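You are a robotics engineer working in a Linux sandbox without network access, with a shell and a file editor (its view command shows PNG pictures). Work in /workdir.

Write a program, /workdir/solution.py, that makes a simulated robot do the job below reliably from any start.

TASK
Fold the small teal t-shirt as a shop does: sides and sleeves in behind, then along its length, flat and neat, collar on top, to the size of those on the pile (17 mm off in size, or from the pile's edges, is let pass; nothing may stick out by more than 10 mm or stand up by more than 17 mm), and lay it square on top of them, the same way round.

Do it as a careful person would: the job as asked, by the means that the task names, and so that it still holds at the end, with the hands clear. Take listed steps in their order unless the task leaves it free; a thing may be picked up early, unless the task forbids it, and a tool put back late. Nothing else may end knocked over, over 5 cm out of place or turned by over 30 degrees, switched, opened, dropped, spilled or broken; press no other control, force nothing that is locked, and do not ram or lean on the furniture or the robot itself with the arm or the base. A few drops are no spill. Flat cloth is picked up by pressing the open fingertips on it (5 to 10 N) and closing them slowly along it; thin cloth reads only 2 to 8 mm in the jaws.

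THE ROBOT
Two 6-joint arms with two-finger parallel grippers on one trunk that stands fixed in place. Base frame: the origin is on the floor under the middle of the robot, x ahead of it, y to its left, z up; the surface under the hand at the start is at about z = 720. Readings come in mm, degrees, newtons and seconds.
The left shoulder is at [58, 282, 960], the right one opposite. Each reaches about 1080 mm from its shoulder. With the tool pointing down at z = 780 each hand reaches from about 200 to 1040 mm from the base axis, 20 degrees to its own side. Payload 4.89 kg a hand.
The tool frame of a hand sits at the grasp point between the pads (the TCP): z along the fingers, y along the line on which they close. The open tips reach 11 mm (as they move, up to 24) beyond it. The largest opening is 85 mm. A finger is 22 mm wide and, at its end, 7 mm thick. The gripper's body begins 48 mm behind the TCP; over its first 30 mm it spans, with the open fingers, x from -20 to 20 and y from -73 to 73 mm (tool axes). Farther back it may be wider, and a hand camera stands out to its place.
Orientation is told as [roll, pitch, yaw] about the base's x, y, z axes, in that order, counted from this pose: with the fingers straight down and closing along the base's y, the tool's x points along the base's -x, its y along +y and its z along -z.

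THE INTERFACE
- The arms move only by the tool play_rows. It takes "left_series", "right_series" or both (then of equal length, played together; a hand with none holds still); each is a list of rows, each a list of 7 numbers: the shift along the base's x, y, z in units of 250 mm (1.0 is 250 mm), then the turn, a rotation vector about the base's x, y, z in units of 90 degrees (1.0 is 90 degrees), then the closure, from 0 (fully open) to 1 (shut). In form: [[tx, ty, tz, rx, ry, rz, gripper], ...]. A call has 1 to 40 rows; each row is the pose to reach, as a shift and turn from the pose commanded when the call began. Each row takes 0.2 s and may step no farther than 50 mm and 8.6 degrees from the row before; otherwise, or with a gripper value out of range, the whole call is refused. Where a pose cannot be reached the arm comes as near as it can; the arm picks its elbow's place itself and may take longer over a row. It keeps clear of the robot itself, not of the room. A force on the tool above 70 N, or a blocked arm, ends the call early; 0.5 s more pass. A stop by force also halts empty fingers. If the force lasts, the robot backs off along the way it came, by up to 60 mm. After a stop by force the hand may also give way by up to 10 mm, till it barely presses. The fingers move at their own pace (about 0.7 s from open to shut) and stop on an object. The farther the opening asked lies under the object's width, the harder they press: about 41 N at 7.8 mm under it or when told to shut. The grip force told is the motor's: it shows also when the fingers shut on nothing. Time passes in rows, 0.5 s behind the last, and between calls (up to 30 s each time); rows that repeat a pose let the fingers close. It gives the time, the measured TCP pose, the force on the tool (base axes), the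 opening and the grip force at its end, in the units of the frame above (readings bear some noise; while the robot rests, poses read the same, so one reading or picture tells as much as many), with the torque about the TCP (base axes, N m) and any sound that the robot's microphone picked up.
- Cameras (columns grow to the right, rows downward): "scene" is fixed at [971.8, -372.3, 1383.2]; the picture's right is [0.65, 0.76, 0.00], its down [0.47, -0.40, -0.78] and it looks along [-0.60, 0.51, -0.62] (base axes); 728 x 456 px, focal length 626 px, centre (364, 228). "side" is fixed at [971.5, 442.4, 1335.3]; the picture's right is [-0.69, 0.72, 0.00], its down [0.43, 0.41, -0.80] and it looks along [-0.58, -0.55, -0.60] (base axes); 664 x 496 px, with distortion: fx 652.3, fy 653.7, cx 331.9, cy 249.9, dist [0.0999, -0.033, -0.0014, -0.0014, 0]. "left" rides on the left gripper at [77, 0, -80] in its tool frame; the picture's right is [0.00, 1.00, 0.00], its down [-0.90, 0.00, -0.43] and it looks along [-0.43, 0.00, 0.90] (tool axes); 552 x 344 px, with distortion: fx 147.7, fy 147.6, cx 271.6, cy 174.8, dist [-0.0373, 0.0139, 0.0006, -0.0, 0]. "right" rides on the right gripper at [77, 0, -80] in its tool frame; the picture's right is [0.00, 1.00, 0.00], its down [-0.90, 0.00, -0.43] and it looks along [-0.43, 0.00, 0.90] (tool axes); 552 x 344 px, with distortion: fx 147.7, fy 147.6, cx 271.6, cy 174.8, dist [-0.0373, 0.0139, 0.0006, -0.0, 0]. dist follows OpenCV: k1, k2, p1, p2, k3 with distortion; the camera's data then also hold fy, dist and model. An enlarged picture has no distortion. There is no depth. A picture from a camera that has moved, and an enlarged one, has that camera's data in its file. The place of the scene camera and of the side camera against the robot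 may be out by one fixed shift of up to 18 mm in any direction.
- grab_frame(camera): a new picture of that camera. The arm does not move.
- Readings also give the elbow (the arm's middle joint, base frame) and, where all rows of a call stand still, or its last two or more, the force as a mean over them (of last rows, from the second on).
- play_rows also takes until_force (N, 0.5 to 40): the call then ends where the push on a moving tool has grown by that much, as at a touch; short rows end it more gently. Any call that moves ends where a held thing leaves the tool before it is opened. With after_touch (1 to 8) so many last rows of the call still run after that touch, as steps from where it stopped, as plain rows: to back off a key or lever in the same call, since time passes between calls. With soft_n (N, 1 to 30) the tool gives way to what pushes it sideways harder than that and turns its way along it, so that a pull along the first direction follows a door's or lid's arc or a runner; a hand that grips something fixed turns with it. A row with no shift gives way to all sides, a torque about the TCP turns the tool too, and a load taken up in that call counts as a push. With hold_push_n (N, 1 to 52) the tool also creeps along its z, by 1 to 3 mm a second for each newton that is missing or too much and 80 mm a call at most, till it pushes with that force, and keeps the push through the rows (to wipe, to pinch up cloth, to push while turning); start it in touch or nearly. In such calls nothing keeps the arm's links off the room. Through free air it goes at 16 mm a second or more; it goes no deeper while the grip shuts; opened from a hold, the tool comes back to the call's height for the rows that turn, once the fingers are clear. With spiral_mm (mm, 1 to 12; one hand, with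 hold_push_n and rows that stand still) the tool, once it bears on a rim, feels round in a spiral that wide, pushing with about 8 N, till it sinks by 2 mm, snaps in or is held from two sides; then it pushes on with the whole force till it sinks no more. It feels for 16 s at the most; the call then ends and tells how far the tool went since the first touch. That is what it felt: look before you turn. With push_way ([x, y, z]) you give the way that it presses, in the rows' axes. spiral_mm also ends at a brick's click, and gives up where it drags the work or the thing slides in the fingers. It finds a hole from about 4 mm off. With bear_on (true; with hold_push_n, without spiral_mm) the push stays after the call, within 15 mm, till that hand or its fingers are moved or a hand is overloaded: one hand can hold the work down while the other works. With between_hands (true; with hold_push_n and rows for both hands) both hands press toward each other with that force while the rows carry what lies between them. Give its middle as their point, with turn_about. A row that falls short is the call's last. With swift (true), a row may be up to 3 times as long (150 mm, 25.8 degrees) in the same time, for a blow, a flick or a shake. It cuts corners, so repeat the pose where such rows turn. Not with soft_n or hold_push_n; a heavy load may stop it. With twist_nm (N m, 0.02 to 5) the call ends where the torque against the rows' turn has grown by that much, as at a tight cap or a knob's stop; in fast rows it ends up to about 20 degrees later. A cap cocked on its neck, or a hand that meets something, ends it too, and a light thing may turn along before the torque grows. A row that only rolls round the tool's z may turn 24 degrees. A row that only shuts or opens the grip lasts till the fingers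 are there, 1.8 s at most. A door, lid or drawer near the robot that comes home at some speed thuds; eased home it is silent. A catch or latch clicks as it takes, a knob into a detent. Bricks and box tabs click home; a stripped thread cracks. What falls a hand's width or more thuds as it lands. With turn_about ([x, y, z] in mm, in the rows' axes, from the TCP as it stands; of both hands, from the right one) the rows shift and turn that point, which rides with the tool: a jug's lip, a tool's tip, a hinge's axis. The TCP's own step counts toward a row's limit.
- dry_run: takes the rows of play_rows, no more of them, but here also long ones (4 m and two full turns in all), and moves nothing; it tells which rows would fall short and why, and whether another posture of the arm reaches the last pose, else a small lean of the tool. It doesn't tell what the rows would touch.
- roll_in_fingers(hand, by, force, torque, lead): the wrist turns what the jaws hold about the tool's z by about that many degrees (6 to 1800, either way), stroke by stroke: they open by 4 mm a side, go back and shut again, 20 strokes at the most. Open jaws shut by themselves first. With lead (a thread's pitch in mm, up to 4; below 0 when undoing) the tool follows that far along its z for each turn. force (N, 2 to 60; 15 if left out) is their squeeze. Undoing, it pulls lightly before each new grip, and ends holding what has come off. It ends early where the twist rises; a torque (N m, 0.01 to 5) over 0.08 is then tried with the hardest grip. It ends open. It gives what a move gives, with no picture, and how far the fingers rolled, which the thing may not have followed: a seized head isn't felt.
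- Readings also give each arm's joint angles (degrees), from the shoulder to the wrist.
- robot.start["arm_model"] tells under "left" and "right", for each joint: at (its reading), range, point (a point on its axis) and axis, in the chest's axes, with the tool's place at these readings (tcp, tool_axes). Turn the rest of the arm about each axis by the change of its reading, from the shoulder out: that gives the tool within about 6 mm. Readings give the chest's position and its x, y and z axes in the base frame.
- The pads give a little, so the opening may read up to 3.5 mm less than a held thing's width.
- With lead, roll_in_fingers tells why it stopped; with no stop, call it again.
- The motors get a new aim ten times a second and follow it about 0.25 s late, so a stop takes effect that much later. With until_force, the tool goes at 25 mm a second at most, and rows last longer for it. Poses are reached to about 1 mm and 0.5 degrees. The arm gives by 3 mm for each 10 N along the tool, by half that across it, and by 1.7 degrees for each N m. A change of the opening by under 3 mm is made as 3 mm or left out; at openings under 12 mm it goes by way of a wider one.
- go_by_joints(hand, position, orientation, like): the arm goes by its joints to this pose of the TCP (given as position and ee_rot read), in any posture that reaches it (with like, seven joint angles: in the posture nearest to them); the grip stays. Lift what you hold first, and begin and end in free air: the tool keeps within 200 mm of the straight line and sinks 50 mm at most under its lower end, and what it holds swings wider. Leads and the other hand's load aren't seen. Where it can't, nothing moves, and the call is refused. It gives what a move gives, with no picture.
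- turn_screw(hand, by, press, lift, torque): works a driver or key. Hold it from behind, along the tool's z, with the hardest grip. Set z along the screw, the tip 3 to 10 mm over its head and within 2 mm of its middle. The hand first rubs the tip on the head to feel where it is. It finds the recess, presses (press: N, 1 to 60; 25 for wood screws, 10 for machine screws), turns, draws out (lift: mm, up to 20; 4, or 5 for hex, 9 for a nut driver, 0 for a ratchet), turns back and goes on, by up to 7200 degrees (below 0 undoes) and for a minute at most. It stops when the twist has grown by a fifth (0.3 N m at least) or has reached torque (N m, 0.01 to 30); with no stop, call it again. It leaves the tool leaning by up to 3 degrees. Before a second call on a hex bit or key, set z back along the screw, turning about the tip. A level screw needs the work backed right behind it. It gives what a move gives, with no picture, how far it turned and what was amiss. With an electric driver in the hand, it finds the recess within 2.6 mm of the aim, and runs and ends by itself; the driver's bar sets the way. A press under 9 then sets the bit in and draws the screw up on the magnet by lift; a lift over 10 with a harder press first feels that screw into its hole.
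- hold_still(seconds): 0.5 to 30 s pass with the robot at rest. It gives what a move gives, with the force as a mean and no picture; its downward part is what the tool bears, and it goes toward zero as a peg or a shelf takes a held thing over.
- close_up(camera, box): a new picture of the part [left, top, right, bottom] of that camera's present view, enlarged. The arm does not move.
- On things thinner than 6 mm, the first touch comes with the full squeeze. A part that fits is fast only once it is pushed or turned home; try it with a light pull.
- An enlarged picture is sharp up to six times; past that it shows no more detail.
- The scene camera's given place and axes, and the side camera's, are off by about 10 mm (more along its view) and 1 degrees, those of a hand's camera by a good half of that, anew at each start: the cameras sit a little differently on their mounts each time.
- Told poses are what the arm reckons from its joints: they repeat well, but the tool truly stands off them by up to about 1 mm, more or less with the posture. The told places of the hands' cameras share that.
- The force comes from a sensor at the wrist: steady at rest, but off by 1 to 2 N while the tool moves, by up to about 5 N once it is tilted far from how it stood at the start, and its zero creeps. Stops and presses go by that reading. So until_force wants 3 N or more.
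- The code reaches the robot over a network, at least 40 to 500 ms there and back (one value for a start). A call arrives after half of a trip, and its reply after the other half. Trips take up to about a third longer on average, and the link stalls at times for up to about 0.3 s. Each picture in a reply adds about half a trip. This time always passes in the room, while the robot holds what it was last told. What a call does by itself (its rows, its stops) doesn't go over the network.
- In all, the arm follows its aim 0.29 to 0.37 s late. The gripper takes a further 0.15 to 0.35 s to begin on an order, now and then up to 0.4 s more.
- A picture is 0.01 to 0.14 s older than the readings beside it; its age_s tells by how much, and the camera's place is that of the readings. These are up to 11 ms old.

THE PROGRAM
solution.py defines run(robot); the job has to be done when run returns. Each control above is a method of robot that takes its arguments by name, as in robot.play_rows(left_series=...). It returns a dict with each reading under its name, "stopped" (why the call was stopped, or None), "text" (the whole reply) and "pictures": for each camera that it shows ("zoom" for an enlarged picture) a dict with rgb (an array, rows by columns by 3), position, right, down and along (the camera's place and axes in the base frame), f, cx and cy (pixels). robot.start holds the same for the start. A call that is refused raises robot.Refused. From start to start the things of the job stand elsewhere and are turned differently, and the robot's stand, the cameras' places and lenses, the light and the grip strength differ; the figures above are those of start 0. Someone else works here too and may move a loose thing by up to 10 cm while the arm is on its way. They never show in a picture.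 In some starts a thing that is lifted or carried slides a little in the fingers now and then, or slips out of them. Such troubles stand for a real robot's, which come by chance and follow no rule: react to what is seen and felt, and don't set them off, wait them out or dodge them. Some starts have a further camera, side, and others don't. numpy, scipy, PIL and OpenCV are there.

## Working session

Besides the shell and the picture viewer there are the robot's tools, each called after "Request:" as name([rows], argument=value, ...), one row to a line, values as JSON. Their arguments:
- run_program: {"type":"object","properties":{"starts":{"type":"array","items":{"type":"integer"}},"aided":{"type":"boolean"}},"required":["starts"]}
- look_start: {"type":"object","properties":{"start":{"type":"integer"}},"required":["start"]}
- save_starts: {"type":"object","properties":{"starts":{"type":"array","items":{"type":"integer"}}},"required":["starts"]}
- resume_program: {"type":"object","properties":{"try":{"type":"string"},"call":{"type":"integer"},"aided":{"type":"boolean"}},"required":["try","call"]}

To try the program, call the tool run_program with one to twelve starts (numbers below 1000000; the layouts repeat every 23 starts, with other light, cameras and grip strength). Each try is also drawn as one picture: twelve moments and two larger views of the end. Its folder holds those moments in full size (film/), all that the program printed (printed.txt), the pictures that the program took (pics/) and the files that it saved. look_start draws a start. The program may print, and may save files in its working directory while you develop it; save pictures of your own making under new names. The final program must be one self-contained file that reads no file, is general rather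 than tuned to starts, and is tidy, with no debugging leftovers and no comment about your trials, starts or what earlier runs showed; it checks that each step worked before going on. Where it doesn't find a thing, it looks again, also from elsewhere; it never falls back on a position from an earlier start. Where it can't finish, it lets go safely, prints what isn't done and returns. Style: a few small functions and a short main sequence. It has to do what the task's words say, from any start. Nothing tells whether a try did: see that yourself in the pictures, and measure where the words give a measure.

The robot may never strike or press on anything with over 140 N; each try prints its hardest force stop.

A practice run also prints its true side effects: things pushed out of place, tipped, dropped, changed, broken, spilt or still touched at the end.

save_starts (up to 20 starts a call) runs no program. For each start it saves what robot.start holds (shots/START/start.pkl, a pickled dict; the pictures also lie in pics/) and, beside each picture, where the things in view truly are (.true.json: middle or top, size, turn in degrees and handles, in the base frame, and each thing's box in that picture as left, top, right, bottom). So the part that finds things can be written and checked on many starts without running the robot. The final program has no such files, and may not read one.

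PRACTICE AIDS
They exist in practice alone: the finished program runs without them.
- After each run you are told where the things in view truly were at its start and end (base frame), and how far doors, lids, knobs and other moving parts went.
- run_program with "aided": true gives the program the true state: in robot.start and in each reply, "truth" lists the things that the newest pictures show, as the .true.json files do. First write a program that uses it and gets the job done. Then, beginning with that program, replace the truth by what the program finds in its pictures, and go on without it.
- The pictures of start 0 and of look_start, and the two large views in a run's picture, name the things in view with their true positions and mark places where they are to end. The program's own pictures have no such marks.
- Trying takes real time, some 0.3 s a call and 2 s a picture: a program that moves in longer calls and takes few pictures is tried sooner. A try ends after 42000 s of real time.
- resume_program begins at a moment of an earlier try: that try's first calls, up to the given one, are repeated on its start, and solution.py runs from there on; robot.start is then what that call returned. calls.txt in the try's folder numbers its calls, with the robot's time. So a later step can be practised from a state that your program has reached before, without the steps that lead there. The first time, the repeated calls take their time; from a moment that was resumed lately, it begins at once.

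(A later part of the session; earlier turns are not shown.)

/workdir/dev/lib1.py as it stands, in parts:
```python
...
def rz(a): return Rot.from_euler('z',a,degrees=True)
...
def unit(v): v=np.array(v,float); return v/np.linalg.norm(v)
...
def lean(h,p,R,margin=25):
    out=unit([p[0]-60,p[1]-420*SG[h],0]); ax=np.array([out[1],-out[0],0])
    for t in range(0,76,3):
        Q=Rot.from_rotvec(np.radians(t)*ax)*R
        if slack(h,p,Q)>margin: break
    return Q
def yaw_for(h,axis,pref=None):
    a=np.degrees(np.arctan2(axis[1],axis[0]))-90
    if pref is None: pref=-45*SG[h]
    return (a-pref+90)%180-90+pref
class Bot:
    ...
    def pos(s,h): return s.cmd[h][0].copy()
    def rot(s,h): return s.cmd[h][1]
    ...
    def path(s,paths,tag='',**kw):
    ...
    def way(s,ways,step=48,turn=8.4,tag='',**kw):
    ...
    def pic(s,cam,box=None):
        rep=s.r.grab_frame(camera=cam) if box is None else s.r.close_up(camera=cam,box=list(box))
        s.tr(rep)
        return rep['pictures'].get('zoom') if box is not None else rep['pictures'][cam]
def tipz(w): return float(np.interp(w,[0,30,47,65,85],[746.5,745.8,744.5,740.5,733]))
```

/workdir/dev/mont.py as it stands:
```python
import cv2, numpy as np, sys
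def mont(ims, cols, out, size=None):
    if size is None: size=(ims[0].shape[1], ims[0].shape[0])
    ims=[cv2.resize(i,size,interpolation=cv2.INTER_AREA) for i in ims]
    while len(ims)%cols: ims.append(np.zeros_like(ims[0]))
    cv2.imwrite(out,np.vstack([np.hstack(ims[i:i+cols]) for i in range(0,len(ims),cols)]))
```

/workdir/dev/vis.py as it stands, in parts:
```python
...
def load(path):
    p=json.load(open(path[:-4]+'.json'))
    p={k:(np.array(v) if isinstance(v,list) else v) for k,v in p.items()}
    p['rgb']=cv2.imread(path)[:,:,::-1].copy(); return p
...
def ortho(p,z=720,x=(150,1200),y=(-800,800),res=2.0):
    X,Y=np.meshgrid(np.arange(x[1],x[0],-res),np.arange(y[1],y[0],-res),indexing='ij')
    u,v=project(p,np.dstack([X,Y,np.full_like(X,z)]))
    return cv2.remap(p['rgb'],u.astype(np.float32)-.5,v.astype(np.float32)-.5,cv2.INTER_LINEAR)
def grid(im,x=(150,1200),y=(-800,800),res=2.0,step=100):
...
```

Request:
resume_program(try="008_start0", call=13, aided=true)

```text
start 0: the program ran to its end; ended at 96 s after 36 calls; force stops 0; side effects: none; picture: runs/009_start0/film.png
truly, at the start (base frame, mm): small teal t-shirt middle [700.0, 25.0, 746.0], its own corners (two of the hem, then the upper outer ends) [[716.0, 13.0, 721.0], [699.0, 78.0, 721.0], [688.0, 119.0, 725.0], [743.0, -65.0, 721.0]], the middle of its top edge [732.0, 135.0, 721.0], 24% lying open; folded t-shirt middle [754.0, -290.0, 772.0], turned -97.0 degrees; folded t-shirt middle [752.0, -295.0, 751.0], turned -96.0 degrees; folded t-shirt middle [757.0, -303.0, 730.0], turned -99.0 degrees; walnut peg middle [700.0, 424.0, 737.0], turned -90.0 degrees; raised panel middle [505.0, 475.0, 729.0], turned -90.0 degrees; raised panel middle [597.0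, 475.0, 729.0], turned -90.0 degrees; walnut peg middle [700.0, 470.0, 737.0], turned -90.0 degrees; walnut peg middle [750.0, 424.0, 737.0], turned -90.0 degrees; peg holder middle [725.0, 470.0, 729.0], turned -90.0 degrees; walnut peg middle [750.0, 470.0, 737.0], turned -90.0 degrees; walnut peg middle [700.0, 516.0, 737.0], turned -90.0 degrees
truly, at the end (base frame, mm): small teal t-shirt middle [640.0, 123.0, 727.0], its own corners (two of the hem, then the upper outer ends) [[414.0, 28.0, 734.0], [438.0, 264.0, 724.0], [738.0, 72.0, 726.0], [728.0, 142.0, 741.0]], the middle of its top edge [837.0, 135.0, 722.0], 59% lying open; folded t-shirt middle [754.0, -290.0, 772.0], turned -97.0 degrees; folded t-shirt middle [752.0, -295.0, 751.0], turned -96.0 degrees; folded t-shirt middle [757.0, -303.0, 730.0], turned -99.0 degrees
```

```bash
cd /workdir; cat runs/009_start0/log.txt | cut -c1-220; ls runs/009_start0/pics | grep png
```

```text
[    0s t=43.6] start  l:[ 680  101 1130] [0 0 0] F[0.3, -0.1, -0.7] w85.2 r:[ 560 -260 1000] [0 0 0] F[0.0, 0.3, -0.1] w85.2
      T [[425, -37, 723], [413, 266, 726], [756, 363, 727], [750, -84, 721]] neck [835.0, 135.0, 722.0] open 0.95 top 744.0
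[   35s t=47.2] Lsleeve down  l:[728 349 746] [ 0  0 29] F[0.1, -0.6, 0.5] w30.4 r:[ 520 -300 1050] [0 0 0] F[0.1, 0.3, -0.2] w85.2
      T [[425, -37, 723], [413, 266, 726], [757, 364, 725], [750, -84, 721]] neck [835.0, 135.0, 722.0] open 0.95 top 744.0
      T [[425, -37, 723], [413, 266, 726], [757, 364, 725], [750, -84, 721]] neck [835.0, 135.0, 722.0] open 0.95 top 744.0
[  222s t=51.8] Lsleeve fold  l:[728  87 758] [ 22  12 -27] F[0.1, -0.4, 1.1] w1.9 r:[ 520 -300 1050] [0 0 0] F[0.1, 0.3, -0.2] w85.2
      T [[425, -37, 723], [440, 261, 739], [740, 82, 740], [750, -84, 721]] neck [837.0, 136.0, 722.0] open 0.76 top 760.0
      T [[425, -37, 723], [440, 261, 739], [740, 82, 740], [750, -84, 721]] neck [837.0, 136.0, 722.0] open 0.76 top 760.0
      T [[425, -37, 723], [440, 261, 739], [740, 82, 740], [750, -84, 721]] neck [837.0, 136.0, 722.0] open 0.76 top 760.0
[  336s t=54.8] Lsleeve open  l:[728  42 828] [ 22  12 -27] F[0.9, -0.8, 0.7] w30.0 r:[ 520 -300 1050] [0 0 0] F[0.1, 0.2, 0.2] w85.2
      T [[425, -37, 723], [439, 262, 738], [740, 72, 729], [750, -84, 721]] neck [837.0, 136.0, 722.0] open 0.76 top 753.0
[  345s t=57.2] look  l:[ 650  123 1100] [0 0 0] F[0.2, 0.4, 0.1] w85.2 r:[ 520 -300 1050] [0 0 0] F[0.3, -0.1, 0.3] w85.2
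      T [[425, -37, 723], [439, 262, 738], [740, 72, 729], [750, -84, 721]] neck [837.0, 136.0, 722.0] open 0.76 top 753.0
      T [[425, -37, 723], [439, 262, 738], [740, 72, 729], [750, -84, 721]] neck [837.0, 136.0, 722.0] open 0.76 top 753.0
      T [[425, -37, 723], [439, 262, 738], [740, 72, 729], [750, -84, 721]] neck [837.0, 136.0, 722.0] open 0.76 top 753.0
[  388s t=61.3] Lhem down  l:[462 271 746] [0 0 0] F[0.2, 0.1, 0.5] w29.5 r:[ 520 -300 1050] [0 0 0] F[0.2, 0.1, -0.3] w85.2
      T [[425, -37, 723], [439, 259, 725], [740, 72, 729], [750, -84, 721]] neck [837.0, 136.0, 722.0] open 0.76 top 750.0
      T [[425, -37, 723], [439, 259, 725], [740, 72, 729], [750, -84, 721]] neck [837.0, 136.0, 722.0] open 0.76 top 750.0
[  467s t=64.3] Lhem fold  l:[462 162 756] [25  0  0] F[0.2, -0.3, 0.8] w0.0 r:[ 520 -300 1050] [0 0 0] F[0.2, -0.1, 0.0] w85.2
      T [[425, -37, 723], [438, 264, 724], [738, 73, 729], [750, -84, 721]] neck [837.0, 136.0, 722.0] open 0.77 top 750.0
      T [[425, -37, 723], [438, 264, 724], [738, 73, 729], [750, -84, 721]] neck [837.0, 136.0, 722.0] open 0.77 top 750.0
      T [[425, -37, 723], [438, 264, 724], [738, 73, 729], [750, -84, 721]] neck [837.0, 136.0, 722.0] open 0.77 top 750.0
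[  507s t=67.3] Lhem open  l:[462 118 826] [25  0  0] F[-0.1, -0.9, 0.1] w30.0 r:[ 520 -300 1050] [0 0 0] F[-0.1, 0.1, 0.3] w85.2
      T [[425, -37, 723], [438, 264, 724], [738, 73, 729], [750, -84, 721]] neck [837.0, 136.0, 722.0] open 0.77 top 750.0
[  515s t=70.0] look  l:[ 650  123 1100] [0 0 0] F[0.0, -0.5, 0.3] w85.2 r:[ 520 -300 1050] [0 0 0] F[-0.3, -0.1, 0.1] w85.2
      T [[425, -37, 723], [438, 264, 724], [738, 73, 729], [750, -84, 721]] neck [837.0, 136.0, 722.0] open 0.77 top 750.0
      T [[425, -37, 723], [438, 264, 724], [738, 73, 729], [750, -84, 721]] neck [837.0, 136.0, 722.0] open 0.77 top 750.0
      T [[425, -37, 723], [438, 264, 724], [738, 73, 729], [750, -84, 721]] neck [837.0, 136.0, 722.0] open 0.77 top 750.0
[  551s t=74.3] Rsleeve down  l:[ 520  399 1050] [0 0 0] F[0.8, 0.0, -0.1] w85.2 r:[745 -86 746] [0 0 0] F[0.4, -0.4, 1.8] w29.5
      T [[425, -37, 723], [438, 264, 724], [738, 73, 729], [748, -84, 721]] neck [837.0, 136.0, 722.0] open 0.77 top 750.0
      T [[425, -37, 723], [438, 264, 724], [738, 73, 729], [748, -84, 721]] neck [837.0, 136.0, 722.0] open 0.77 top 750.0
[  638s t=78.3] Rsleeve fold  l:[ 520  400 1050] [0 0 0] F[0.2, 0.0, 0.3] w85.2 r:[735 125 814] [-20  -1   0] F[-0.2, 0.0, 0.2] w2.4
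    ['right hand out of reach, approached as far as the arm can: row 10 (row 10: joint 3 at its end (1 is at the shoulder); short by 31.0 mm and 2.0 degrees)']
      T [[414, 29, 734], [438, 264, 724], [738, 73, 728], [741, 116, 790]] neck [837.0, 135.0, 722.0] open 0.59 top 807.0
      T [[414, 29, 734], [438, 264, 724], [738, 73, 728], [741, 116, 791]] neck [837.0, 135.0, 722.0] open 0.59 top 807.0
      T [[414, 29, 734], [438, 264, 724], [738, 73, 728], [741, 116, 791]] neck [837.0, 135.0, 722.0] open 0.59 top 807.0
[  696s t=81.0] Rsleeve open  l:[ 520  400 1050] [0 0 0] F[-0.1, 0.3, 0.4] w85.2 r:[734 127 816] [-20  -1   0] F[0.0, 0.0, 0.2] w30.4
    ['right hand out of reach, approached as far as the arm can: row 2 (row 2: joint 3 at its end (1 is at the shoulder); short by 40.0 mm and 0.0 degrees)']
      T [[414, 28, 734], [438, 264, 724], [738, 72, 726], [728, 142, 741]] neck [837.0, 135.0, 722.0] open 0.59 top 754.0
[  704s t=82.1] look  l:[ 520  399 1050] [0 0 0] F[-0.4, -0.1, 0.0] w85.2 r:[732 126 837] [-20  -1   0] F[0.1, 0.0, -0.2] w30.4
    ['right hand out of reach, approached as far as the arm can: row 1 (row 1: joint 3 at its end (1 is at the shoulder); short by 22.0 mm and 0.0 degrees)']
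      T [[414, 28, 734], [438, 264, 724], [738, 72, 726], [728, 142, 741]] neck [837.0, 135.0, 722.0] open 0.59 top 754.0
      T [[414, 28, 734], [438, 264, 724], [738, 72, 726], [728, 142, 741]] neck [837.0, 135.0, 722.0] open 0.59 top 754.0
      T [[414, 28, 734], [438, 264, 724], [738, 72, 726], [728, 142, 741]] neck [837.0, 135.0, 722.0] open 0.59 top 754.0
[  719s t=86.3] Rhem down  l:[ 520  400 1050] [0 0 0] F[-0.3, 0.2, 0.2] w85.2 r:[462 -30 746] [0 0 0] F[0.1, 0.0, 0.3] w30.4
      T [[414, 28, 734], [438, 264, 724], [738, 72, 726], [728, 142, 741]] neck [837.0, 135.0, 722.0] open 0.59 top 754.0
      T [[414, 28, 734], [438, 264, 724], [738, 72, 726], [728, 142, 741]] neck [837.0, 135.0, 722.0] open 0.59 top 754.0
[  732s t=89.4] Rhem fold  l:[ 520  400 1050] [0 0 0] F[0.4, -0.1, 0.2] w85.2 r:[462  83 756] [-25   0   0] F[-0.3, 0.1, 0.7] w0.0
      T [[414, 28, 734], [438, 264, 724], [738, 72, 726], [728, 142, 741]] neck [837.0, 135.0, 722.0] open 0.59 top 754.0
      T [[414, 28, 734], [438, 264, 724], [738, 72, 726], [728, 142, 741]] neck [837.0, 135.0, 722.0] open 0.59 top 754.0
      T [[414, 28, 734], [438, 264, 724], [738, 72, 726], [728, 142, 741]] neck [837.0, 135.0, 722.0] open 0.59 top 754.0
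[  756s t=92.2] Rhem open  l:[ 520  401 1050] [0 0 0] F[0.2, 0.0, 0.2] w85.2 r:[462 128 827] [-25   0   0] F[0.0, 0.7, 0.7] w30.0
      T [[414, 28, 734], [438, 264, 724], [738, 72, 726], [728, 142, 741]] neck [837.0, 135.0, 722.0] open 0.59 top 754.0
[  770s t=95.5] look  l:[ 650  123 1100] [0 0 0] F[-0.7, 0.5, -0.6] w85.2 r:[ 520 -301 1050] [0 0 0] F[0.1, 0.2, 0.0] w85.2
      T [[414, 28, 734], [438, 264, 724], [738, 72, 726], [728, 142, 741]] neck [837.0, 135.0, 722.0] open 0.59 top 754.0
      T [[414, 28, 734], [438, 264, 724], [738, 72, 726], [728, 142, 741]] neck [837.0, 135.0, 722.0] open 0.59 top 754.0
      T [[414, 28, 734], [438, 264, 724], [738, 72, 726], [728, 142, 741]] neck [837.0, 135.0, 722.0] open 0.59 top 754.0
019_zoom.png
022_left.png
024_side.png
025_left.png
029_zoom.png
030_side.png
033_left.png
036_side.png
037_left.png
041_zoom.png
042_side.png
044_right.png
047_side.png
048_right.png
051_zoom.png
052_side.png
055_right.png
057_side.png
058_right.png
062_zoom.png
063_side.png
```

View /workdir/runs/009_start0/film.png

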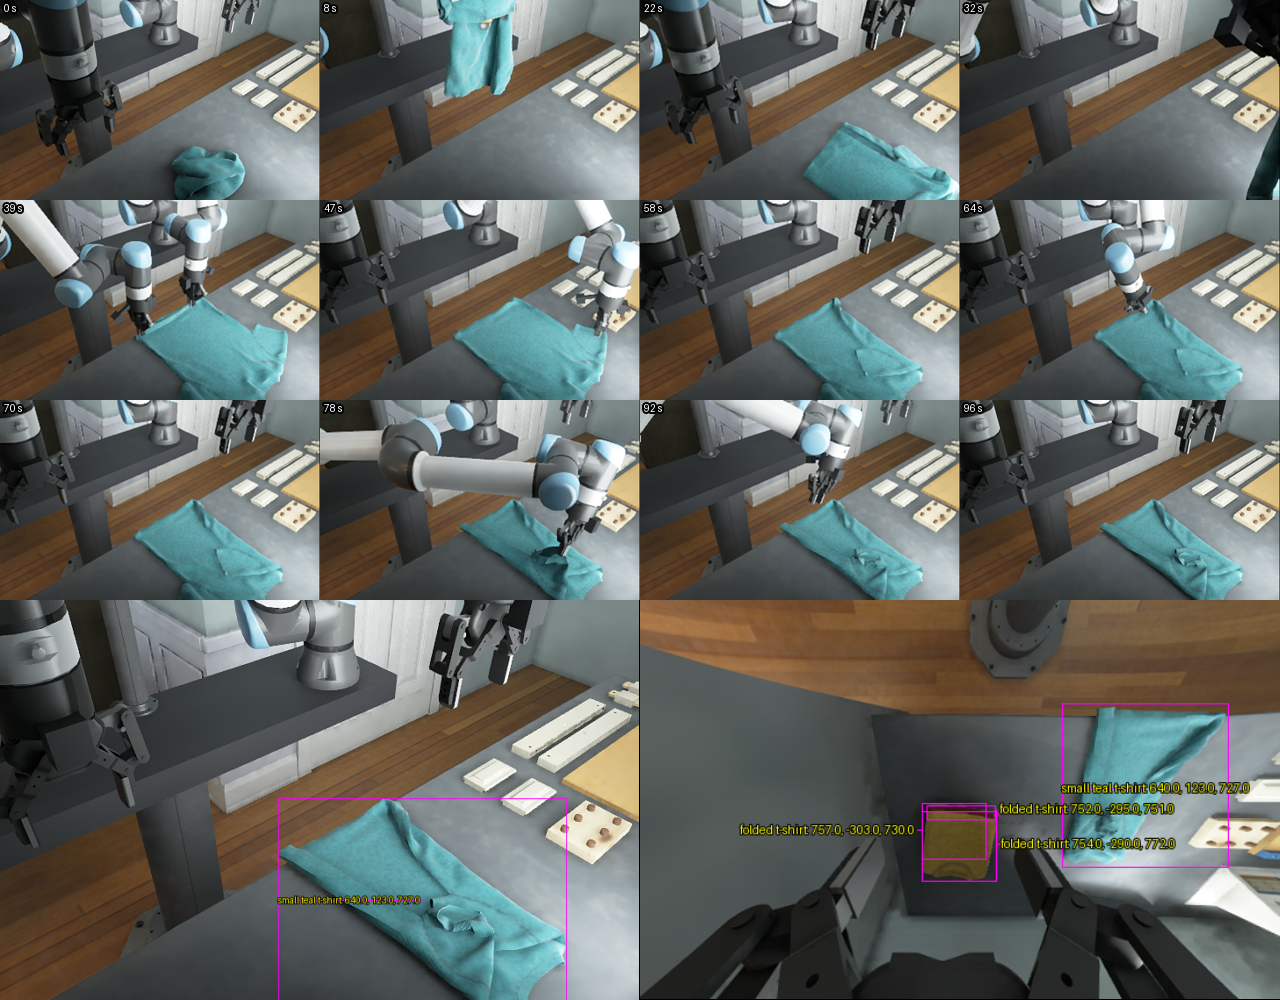

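```bash
cd /workdir/dev; cat > ov.py <<'EOF'
import sys,glob
from vis import *
from mont import mont
def ov(files,X=(380,920),Y=(-140,400),res=1.0,cols=3,z=724,out='/workdir/dev/v.png'):
    ims=[]
    for f in files:
        im=grid(ortho(load(f),z,X,Y,res),X,Y,res,100)
        im=np.clip(im*1.3,0,255).astype(np.uint8)
        cv2.putText(im,f.split('/')[-3][4:]+' '+f.split('/')[-1][:3],(30,im.shape[0]-6),0,.5,(255,255,255)); ims.append(im)
    mont(ims,min(cols,len(ims)),out)
if __name__=='__main__':
    ov(sorted(glob.glob('/workdir/runs/'+sys.argv[1]+'/pics/*_zoom.png'))[int(sys.argv[2]):])
EOF
python3 ov.py 009_start0 1; python3 -c "
from mont import *
R='../runs/009_start0/pics/'
mont([cv2.imread(R+f) for f in ['022_left.png','025_left.png','044_right.png','024_side.png','030_side.png','063_side.png']],3,'v2.png',(552,380))"
```

```text
(no output)
```

View /workdir/dev/v.png

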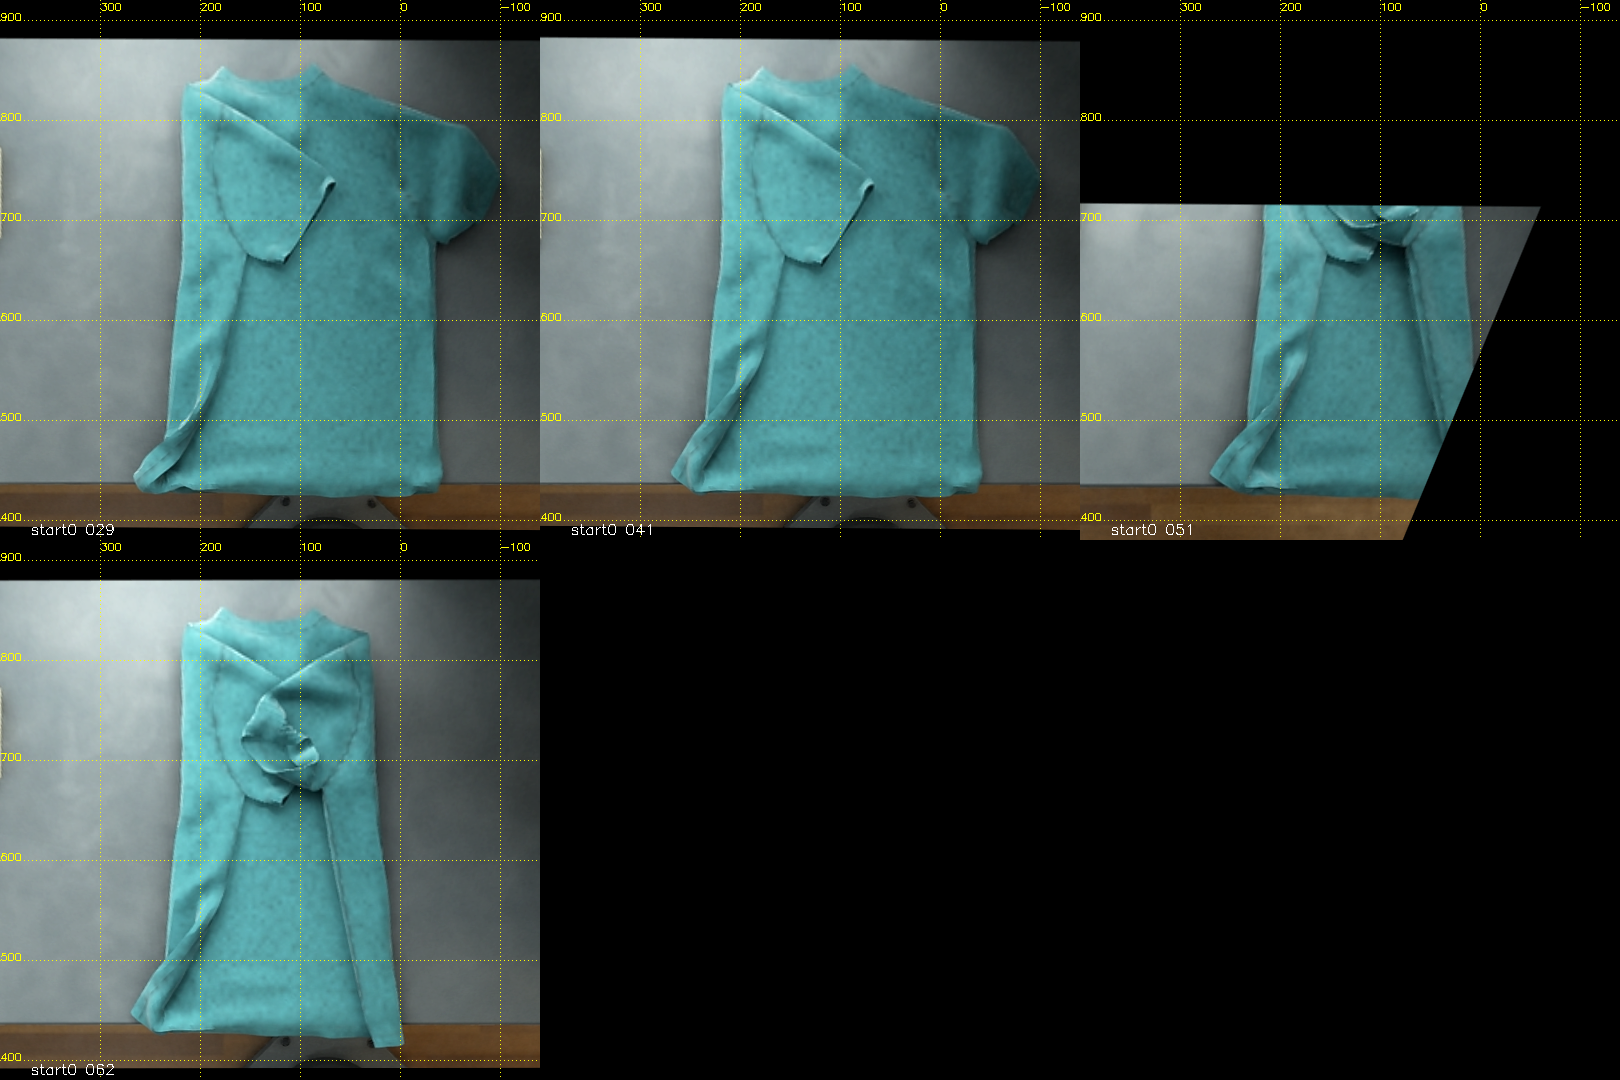

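View /workdir/dev/v2.png

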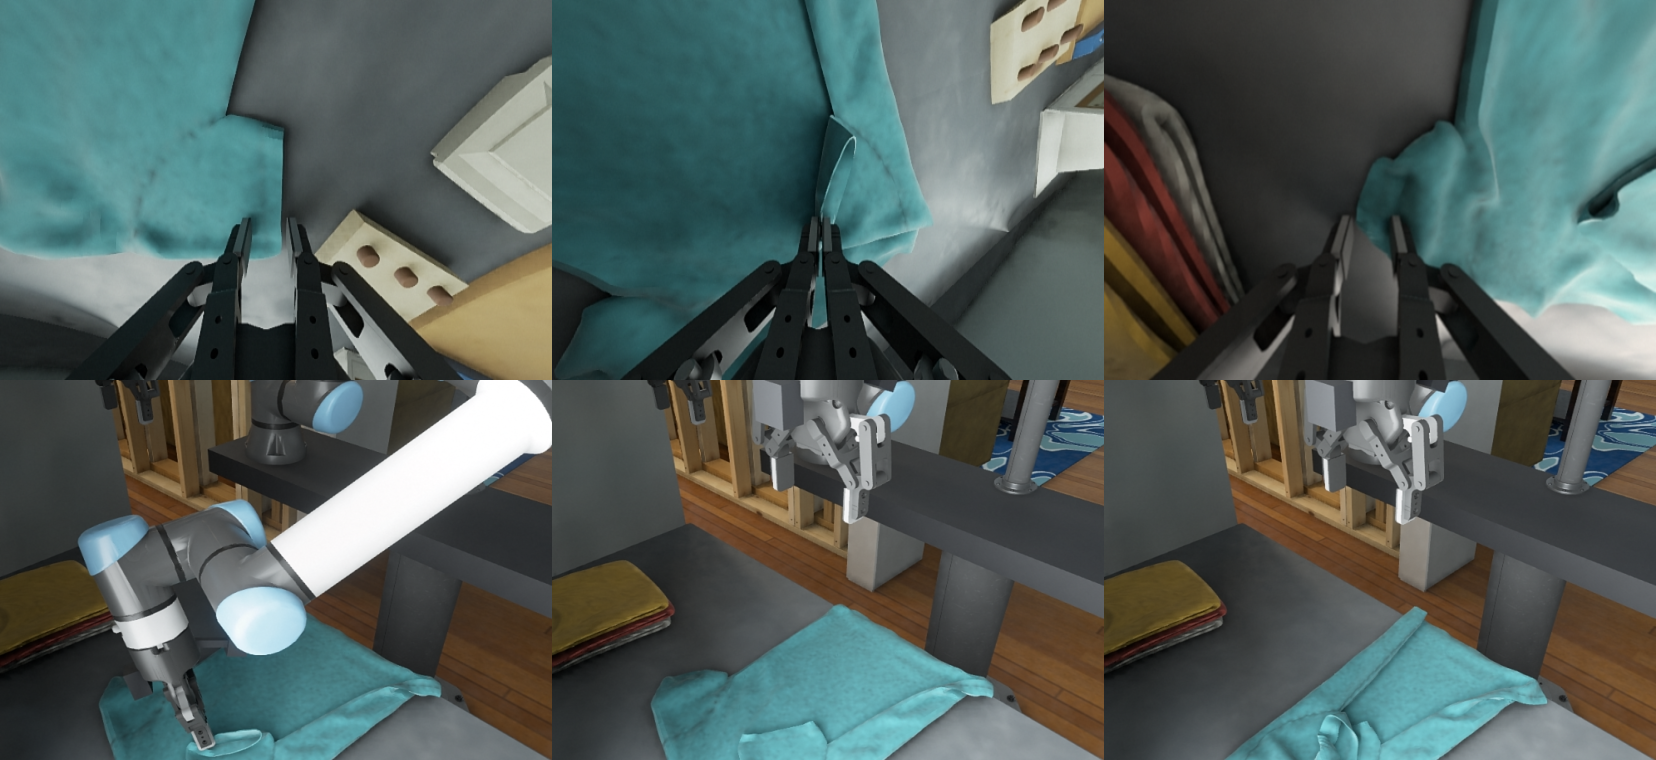

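```bash
cd /workdir; cat > dev/e1.py <<'EOF'
PARK={'left':[520,400,1050],'right':[520,-300,1050]}
def look(b,x=660,y=123):
    W={'left':[(b.pos('left')*[1,1,0]+[0,0,max(830,b.pos('left')[2])],),([x,y,1100],rz(0),0),()],'right':[(b.pos('right')*[1,1,0]+[0,0,max(830,b.pos('right')[2])],),(PARK['right'],rz(0),0),()]}
    b.way(W,tag='look')
    b.pic('left',[130,24,422,208]); b.pic('side')
def down(b,h,p,y1,w,z0,tag):
    o='left' if h=='right' else 'right'
    b.way({h:[([*p,810+z0],rz(y1),1-w/85),([*p,762+z0],),([*p,tipz(w)+z0],),()],o:[(PARK[o],rz(0),0),(),(),()]},step=[48,48,11,48],tag=tag+' down')
    b.pic(h)
def fold(b,h,p,ax,q,ax2,hgt,zend,w=30,z0=0,tilt=20,tag='',pref=None):
    p=np.array(p,float);q=np.array(q,float)
    y1=yaw_for(h,ax,pref); y2=yaw_for(h,ax2,y1)
    down(b,h,p,y1,w,z0,tag)
    d=unit(q-p); T=lambda t:Rot.from_rotvec(np.radians(t)*np.array([-d[1],d[0],0]))
    rows=[(np.array([*p,tipz(w)+z0]),rz(y1),1)]
    n=max(6,int(np.linalg.norm(q-p)/24))
    for k in range(1,n+1):
        a=np.pi*k/n; s=(1-np.cos(a))/2*.5+k/n*.5
        R=T(tilt*k/n)*rz(y1+(y2-y1)*k/n)
        tip=np.array([*(p+(q-p)*s),722+z0+(zend-z0)*k/n+hgt*np.sin(a)])
        R=lean(h,tip+[0,0,24],R)
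        rows.append((tip+R.apply([0,0,24]),R,1))
    b.path({h:rows},tag=tag+' fold')
    b.pic('side')
    e=b.pos(h); R=b.rot(h)
    b.way({h:[(None,None,.65),(e+[*(d*25),25],lean(h,e+[*(d*25),25],R)),(e+[*(d*25),70],lean(h,e+[*(d*25),70],R))]},tag=tag+' open')
def run(robot):
    b=Bot(robot)
    fold(b,'left',(450,268),(0,1),(450,166),(0,1),40,10,tag='Lhem')
    look(b)
    fold(b,'left',(728,349),(0.49,-0.87),(728,98),(0.49,0.87),95,12,tag='Lsleeve')
    fold(b,'right',(450,-31),(0,1),(450,80),(0,1),40,10,tag='Rhem')
    look(b)
    fold(b,'left',(745,-86),(0,1),(735,150),(0,1),95,18,tag='Rsleeve')
    look(b)
    fold(b,'left',(434,123),(1,0),(800,123),(1,0),150,24,w=36,tilt=15,tag='length',pref=-90)
    look(b)
    x=622
    down(b,'right',(x+14,123),90,50,0,'carry')
    b.way({'right':[(None,None,1),([x+30,123,830],),([x+110,123,1010],lean('right',[x+110,123,1010],rz(90))),([700,0,1060],rz(45))]},step=35,tag='lift')
    b.pic('side'); b.pic('scene')
    c=np.array([754,-290.]); a=np.array([np.cos(np.radians(-7)),np.sin(np.radians(-7))])
    P=lambda s,z:[*(c+a*s),z]
    W=lambda s,z:(P(s,z),lean('right',P(s,z),rz(-97)))
    b.way({'right':[W(150,1060)]},tag='turn'); b.pic('right')
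    b.way({'right':[W(170,980),W(100,890),W(0,835),W(-105,812)]},step=30,tag='lay'); b.pic('side')
    b.way({'right':[(None,None,.55),W(-125,840),W(-125,900),([740,-290,1080],rz(0),0),()]},tag='open')
    b.pic('right',[156,30,396,200]); b.pic('side')
EOF
cat dev/lib1.py dev/e1.py > solution.py
```

```text
(no output)
```

Request:
resume_program(try="008_start0", call=13, aided=true)

```text
start 0: the program ran to its end; ended at 137 s after 49 calls; force stops 0; side effects: none; picture: runs/010_start0/film.png
truly, at the start (base frame, mm): small teal t-shirt middle [700.0, 25.0, 746.0], its own corners (two of the hem, then the upper outer ends) [[716.0, 13.0, 721.0], [699.0, 78.0, 721.0], [688.0, 119.0, 725.0], [743.0, -65.0, 721.0]], the middle of its top edge [732.0, 135.0, 721.0], 24% lying open; folded t-shirt middle [754.0, -290.0, 772.0], turned -97.0 degrees; folded t-shirt middle [752.0, -295.0, 751.0], turned -96.0 degrees; folded t-shirt middle [757.0, -303.0, 730.0], turned -99.0 degrees; walnut peg middle [700.0, 424.0, 737.0], turned -90.0 degrees; raised panel middle [505.0, 475.0, 729.0], turned -90.0 degrees; raised panel middle [597.0, 475.0, 729.0], turned -90.0 degrees; walnut peg middle [700.0, 470.0, 737.0], turned -90.0 degrees; walnut peg middle [750.0, 424.0, 737.0], turned -90.0 degrees; peg holder middle [725.0, 470.0, 729.0], turned -90.0 degrees; walnut peg middle [750.0, 470.0, 737.0], turned -90.0 degrees; walnut peg middle [700.0, 516.0, 737.0], turned -90.0 degrees
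truly, at the end (base frame, mm): small teal t-shirt middle [738.0, -288.0, 797.0], its own corners (two of the hem, then the upper outer ends) [[879.0, -270.0, 780.0], [855.0, -323.0, 797.0], [750.0, -282.0, 792.0], [719.0, -310.0, 790.0]], the middle of its top edge [836.0, -307.0, 793.0], 26% lying open; folded t-shirt middle [751.0, -290.0, 772.0], turned -97.0 degrees; folded t-shirt middle [749.0, -294.0, 751.0], turned -96.0 degrees; raised panel middle [505.0, 475.0, 729.0], turned -90.0 degrees; raised panel middle [597.0, 475.0, 729.0], turned -90.0 degrees; folded t-shirt middle [755.0, -303.0, 730.0], turned -99.0 degrees; walnut peg middle [700.0, 424.0, 737.0], turned -90.0 degrees; walnut peg middle [700.0, 470.0, 737.0], turned -90.0 degrees; walnut peg middle [700.0, 516.0, 737.0], turned -90.0 degrees; walnut peg middle [750.0, 424.0, 737.0], turned -90.0 degrees; peg holder middle [725.0, 470.0, 729.0], turned -90.0 degrees; walnut peg middle [750.0, 470.0, 737.0], turned -90.0 degrees; walnut peg middle [750.0, 516.0, 737.0], turned -90.0 degrees
```

```bash
cd /workdir; cat runs/010_start0/log.txt | uniq | cut -c1-200; ls runs/010_start0/pics | grep png | tr '\n' ' '; cd dev;  python3 ov.py 010_start0 1
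```

```text
[    0s t=43.6] start  l:[ 680  101 1130] [0 0 0] F[0.3, -0.1, -0.7] w85.2 r:[ 560 -260 1000] [0 0 0] F[0.0, 0.3, -0.1] w85.2
      T [[425, -37, 723], [413, 266, 726], [756, 363, 727], [750, -84, 721]] neck [835.0, 135.0, 722.0] open 0.95 top 744.0
[   23s t=47.2] Lhem down  l:[450 268 746] [0 0 0] F[0.1, -0.3, 1.0] w30.4 r:[ 520 -300 1050] [0 0 0] F[0.1, 0.0, 0.0] w85.2
      T [[425, -37, 723], [413, 265, 724], [756, 363, 727], [750, -84, 721]] neck [835.0, 135.0, 722.0] open 0.95 top 744.0
[   95s t=50.8] Lhem fold  l:[450 157 755] [20  0  0] F[0.4, 0.1, 0.8] w2.9 r:[ 520 -300 1050] [0 0 0] F[0.2, 0.0, -0.2] w85.2
      T [[422, -24, 705], [421, 173, 737], [704, 359, 727], [741, -84, 721]] neck [833.0, 137.0, 722.0] open 0.84 top 747.0
[  143s t=53.4] Lhem open  l:[450 132 825] [20  0  0] F[-0.1, -1.0, 0.1] w30.0 r:[ 520 -300 1050] [0 0 0] F[0.2, 0.2, 0.2] w85.2
      T [[422, -24, 705], [417, 163, 739], [703, 359, 727], [741, -84, 721]] neck [833.0, 137.0, 722.0] open 0.84 top 748.0
[  154s t=56.3] look  l:[ 660  123 1100] [0 0 0] F[0.1, 0.3, -0.2] w84.8 r:[ 520 -300 1050] [0 0 0] F[0.1, 0.1, 0.2] w85.2
      T [[422, -24, 705], [417, 163, 739], [703, 359, 727], [741, -84, 721]] neck [833.0, 137.0, 722.0] open 0.84 top 748.0
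[  185s t=60.5] Lsleeve down  l:[728 349 746] [ 0  0 29] F[0.4, 0.2, 0.8] w30.0 r:[ 520 -300 1050] [0 0 0] F[0.3, 0.2, 0.1] w85.2
      T [[422, -24, 705], [417, 163, 739], [704, 359, 726], [741, -84, 721]] neck [833.0, 137.0, 722.0] open 0.84 top 748.0
[  302s t=65.1] Lsleeve fold  l:[728  90 756] [ 17  10 -28] F[-0.2, -0.7, 0.6] w1.2 r:[ 520 -300 1050] [0 0 0] F[0.2, 0.0, 0.2] w85.2
      T [[422, -24, 705], [420, 149, 739], [720, 118, 753], [741, -84, 721]] neck [830.0, 142.0, 722.0] open 0.71 top 759.0
[  340s t=67.4] Lsleeve open  l:[728  65 826] [ 17  10 -28] F[-0.2, -0.7, -0.3] w30.4 r:[ 520 -300 1050] [0 0 0] F[0.6, 0.3, 0.0] w85.2
      T [[422, -24, 705], [420, 149, 739], [729, 119, 743], [741, -84, 721]] neck [830.0, 142.0, 722.0] open 0.71 top 757.0
[  365s t=71.1] Rhem down  l:[ 520  400 1050] [0 0 0] F[0.2, -0.2, -0.4] w84.8 r:[449 -31 746] [0 0 0] F[0.0, 0.1, 2.0] w30.8
      T [[421, -25, 705], [420, 149, 739], [729, 119, 743], [741, -84, 721]] neck [830.0, 142.0, 722.0] open 0.71 top 757.0
[  440s t=74.6] Rhem fold  l:[ 520  400 1050] [0 0 0] F[0.1, 0.5, 0.3] w84.8 r:[450  88 754] [-20   0   0] F[-0.6, 0.8, 0.5] w0.0
      T [[421, -38, 705], [414, 138, 739], [725, 118, 743], [741, -84, 721]] neck [828.0, 142.0, 722.0] open 0.71 top 757.0
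[  476s t=77.2] Rhem open  l:[ 520  400 1050] [0 0 0] F[0.3, -0.1, 0.3] w84.8 r:[450 114 825] [-20   0   0] F[-0.3, -0.2, -0.2] w30.0
      T [[421, -38, 705], [414, 138, 739], [725, 118, 743], [741, -84, 721]] neck [828.0, 142.0, 722.0] open 0.71 top 757.0
[  489s t=80.7] look  l:[ 660  122 1100] [0 0 0] F[0.5, 0.3, 0.4] w84.8 r:[ 520 -300 1050] [0 0 0] F[0.0, 0.0, -0.1] w85.2
      T [[421, -38, 705], [414, 138, 739], [725, 118, 743], [741, -84, 721]] neck [828.0, 142.0, 722.0] open 0.71 top 757.0
[  515s t=84.8] Rsleeve down  l:[745 -86 747] [0 0 0] F[0.2, -0.2, 0.5] w29.5 r:[ 520 -300 1050] [0 0 0] F[0.3, 0.0, -0.1] w85.2
      T [[421, -38, 705], [414, 138, 739], [725, 118, 743], [740, -82, 721]] neck [828.0, 142.0, 722.0] open 0.71 top 757.0
[  592s t=88.7] Rsleeve fold  l:[735 158 763] [-20  -1   0] F[-0.4, -0.2, 0.4] w2.4 r:[ 520 -300 1050] [0 0 0] F[0.5, -0.3, 0.3] w85.2
      T [[453, -24, 735], [414, 137, 739], [725, 128, 735], [731, 149, 738]] neck [827.0, 141.0, 722.0] open 0.53 top 760.0
      T [[452, -24, 735], [414, 137, 739], [725, 128, 735], [731, 148, 738]] neck [827.0, 141.0, 722.0] open 0.53 top 759.0
[  639s t=91.0] Rsleeve open  l:[734 184 832] [-20  -1   0] F[1.0, 0.7, -0.2] w29.5 r:[ 520 -300 1050] [0 0 0] F[0.0, -0.5, 0.3] w85.2
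      T [[451, -25, 730], [414, 137, 739], [725, 122, 736], [724, 151, 734]] neck [827.0, 141.0, 722.0] open 0.54 top 757.0
[  649s t=93.7] look  l:[ 659  122 1100] [0 0 0] F[-0.2, 0.6, 0.4] w85.2 r:[ 520 -300 1050] [0 0 0] F[0.5, -0.2, 0.1] w85.2
      T [[451, -25, 730], [414, 137, 739], [725, 122, 736], [724, 151, 734]] neck [827.0, 141.0, 722.0] open 0.54 top 757.0
[  686s t=98.6] length down  l:[434 123 746] [  0   0 -90] F[0.3, 0.3, 1.0] w36.0 r:[ 520 -300 1050] [0 0 0] F[0.1, 0.2, 0.3] w85.2
      T [[451, -25, 730], [415, 141, 726], [725, 122, 736], [724, 151, 734]] neck [827.0, 141.0, 722.0] open 0.54 top 757.0
[  824s t=104.5] length fold  l:[806 123 770] [-15   0 -90] F[-0.3, -0.4, -0.2] w4.0 r:[ 520 -300 1050] [0 0 0] F[0.5, 0.0, 0.1] w85.2
      T [[694, 113, 748], [799, 141, 749], [717, 120, 734], [714, 151, 733]] neck [817.0, 141.0, 722.0] open 0.23 top 773.0
      T [[694, 113, 748], [798, 141, 749], [716, 121, 734], [714, 151, 733]] neck [817.0, 141.0, 722.0] open 0.23 top 773.0
[  881s t=106.8] length open  l:[831 123 840] [-15   0 -90] F[-0.3, -0.7, -0.1] w30.0 r:[ 520 -300 1050] [0 0 0] F[0.7, 0.1, -0.1] w85.2
      T [[694, 114, 750], [818, 136, 746], [716, 121, 734], [713, 151, 733]] neck [817.0, 141.0, 722.0] open 0.24 top 776.0
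[  903s t=110.3] look  l:[ 660  123 1100] [0 0 0] F[0.4, 0.0, -0.2] w85.2 r:[ 520 -300 1050] [0 0 0] F[0.4, -0.4, 0.1] w85.2
      T [[694, 114, 750], [818, 136, 746], [716, 121, 734], [713, 151, 733]] neck [817.0, 141.0, 722.0] open 0.24 top 776.0
[  939s t=115.1] carry down  l:[ 520  400 1050] [0 0 0] F[0.3, 0.6, -0.4] w85.2 r:[636 124 747] [-1  0 90] F[0.3, 1.1, 7.3] w50.9
      T [[692, 113, 745], [817, 136, 745], [714, 120, 733], [712, 150, 731]] neck [816.0, 141.0, 722.0] open 0.24 top 776.0
[ 1077s t=120.5] lift  l:[ 520  400 1050] [0 0 0] F[0.4, -0.2, -0.8] w85.2 r:[ 700    0 1060] [ 0  0 45] F[0.0, 0.1, -0.7] w3.1
      T [[725, -61, 816], [730, -34, 821], [700, -16, 948], [725, 6, 955]] neck [710.0, -12.0, 844.0] open 0.11 top 1049.0
      T [[722, -59, 815], [725, -32, 821], [698, -15, 949], [723, 6, 955]] neck [707.0, -13.0, 845.0] open 0.11 top 1050.0
      T [[725, -56, 815], [727, -32, 821], [699, -15, 948], [724, 6, 955]] neck [708.0, -12.0, 845.0] open 0.11 top 1050.0
[ 1199s t=125.5] turn  l:[ 520  400 1050] [0 0 0] F[0.1, 0.3, 0.0] w85.2 r:[ 902 -308 1060] [  6   1 -97] F[0.2, -0.3, -0.7] w3.1
      T [[863, -293, 811], [868, -308, 815], [903, -294, 946], [892, -327, 953]] neck [905.0, -302.0, 843.0] open 0.11 top 1049.0
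      T [[839, -280, 816], [856, -310, 818], [896, -294, 946], [889, -327, 954]] neck [893.0, -302.0, 844.0] open 0.12 top 1049.0
[ 1305s t=129.9] lay  l:[ 520  400 1050] [0 0 0] F[0.0, -0.1, 0.1] w85.2 r:[ 651 -277  814] [  0   0 -97] F[2.7, -0.7, 6.3] w3.1
      T [[879, -270, 781], [855, -323, 797], [750, -282, 792], [719, -310, 790]] neck [836.0, -308.0, 794.0] open 0.25 top 825.0
      T [[879, -270, 781], [855, -323, 797], [750, -282, 792], [719, -310, 790]] neck [836.0, -308.0, 793.0] open 0.25 top 825.0
[ 1418s t=135.8] open  l:[ 520  400 1050] [0 0 0] F[0.6, 0.0, -0.2] w85.2 r:[ 740 -290 1080] [0 0 0] F[0.3, -0.3, 0.4] w85.2
      T [[879, -270, 780], [855, -323, 797], [750, -282, 792], [719, -310, 790]] neck [836.0, -307.0, 793.0] open 0.26 top 824.0
020_zoom.png 022_left.png 025_side.png 029_zoom.png 030_side.png 032_left.png 035_side.png 039_right.png 041_side.png 045_zoom.png 046_side.png 049_left.png 051_side.png 055_zoom.png 056_side.png 059_left.png 062_side.png 066_zoom.png 067_side.png 069_right.png 072_side.png 073_scene.png 075_right.png 078_side.png 080_zoom.png 081_side.png 
```

```bash
cd /workdir/dev; python3 -c "
from ov import *
F=sorted(glob.glob('/workdir/runs/010_start0/pics/*_zoom.png'))
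ov(F[1:5],cols=4,res=1.3)
R='../runs/010_start0/pics/'
mont([cv2.imread(R+f) for f in ['062_side.png','072_side.png','073_scene.png','075_right.png','080_zoom.png','081_side.png']],3,'v2.png',(552,380))"
```

```text
(no output)
```

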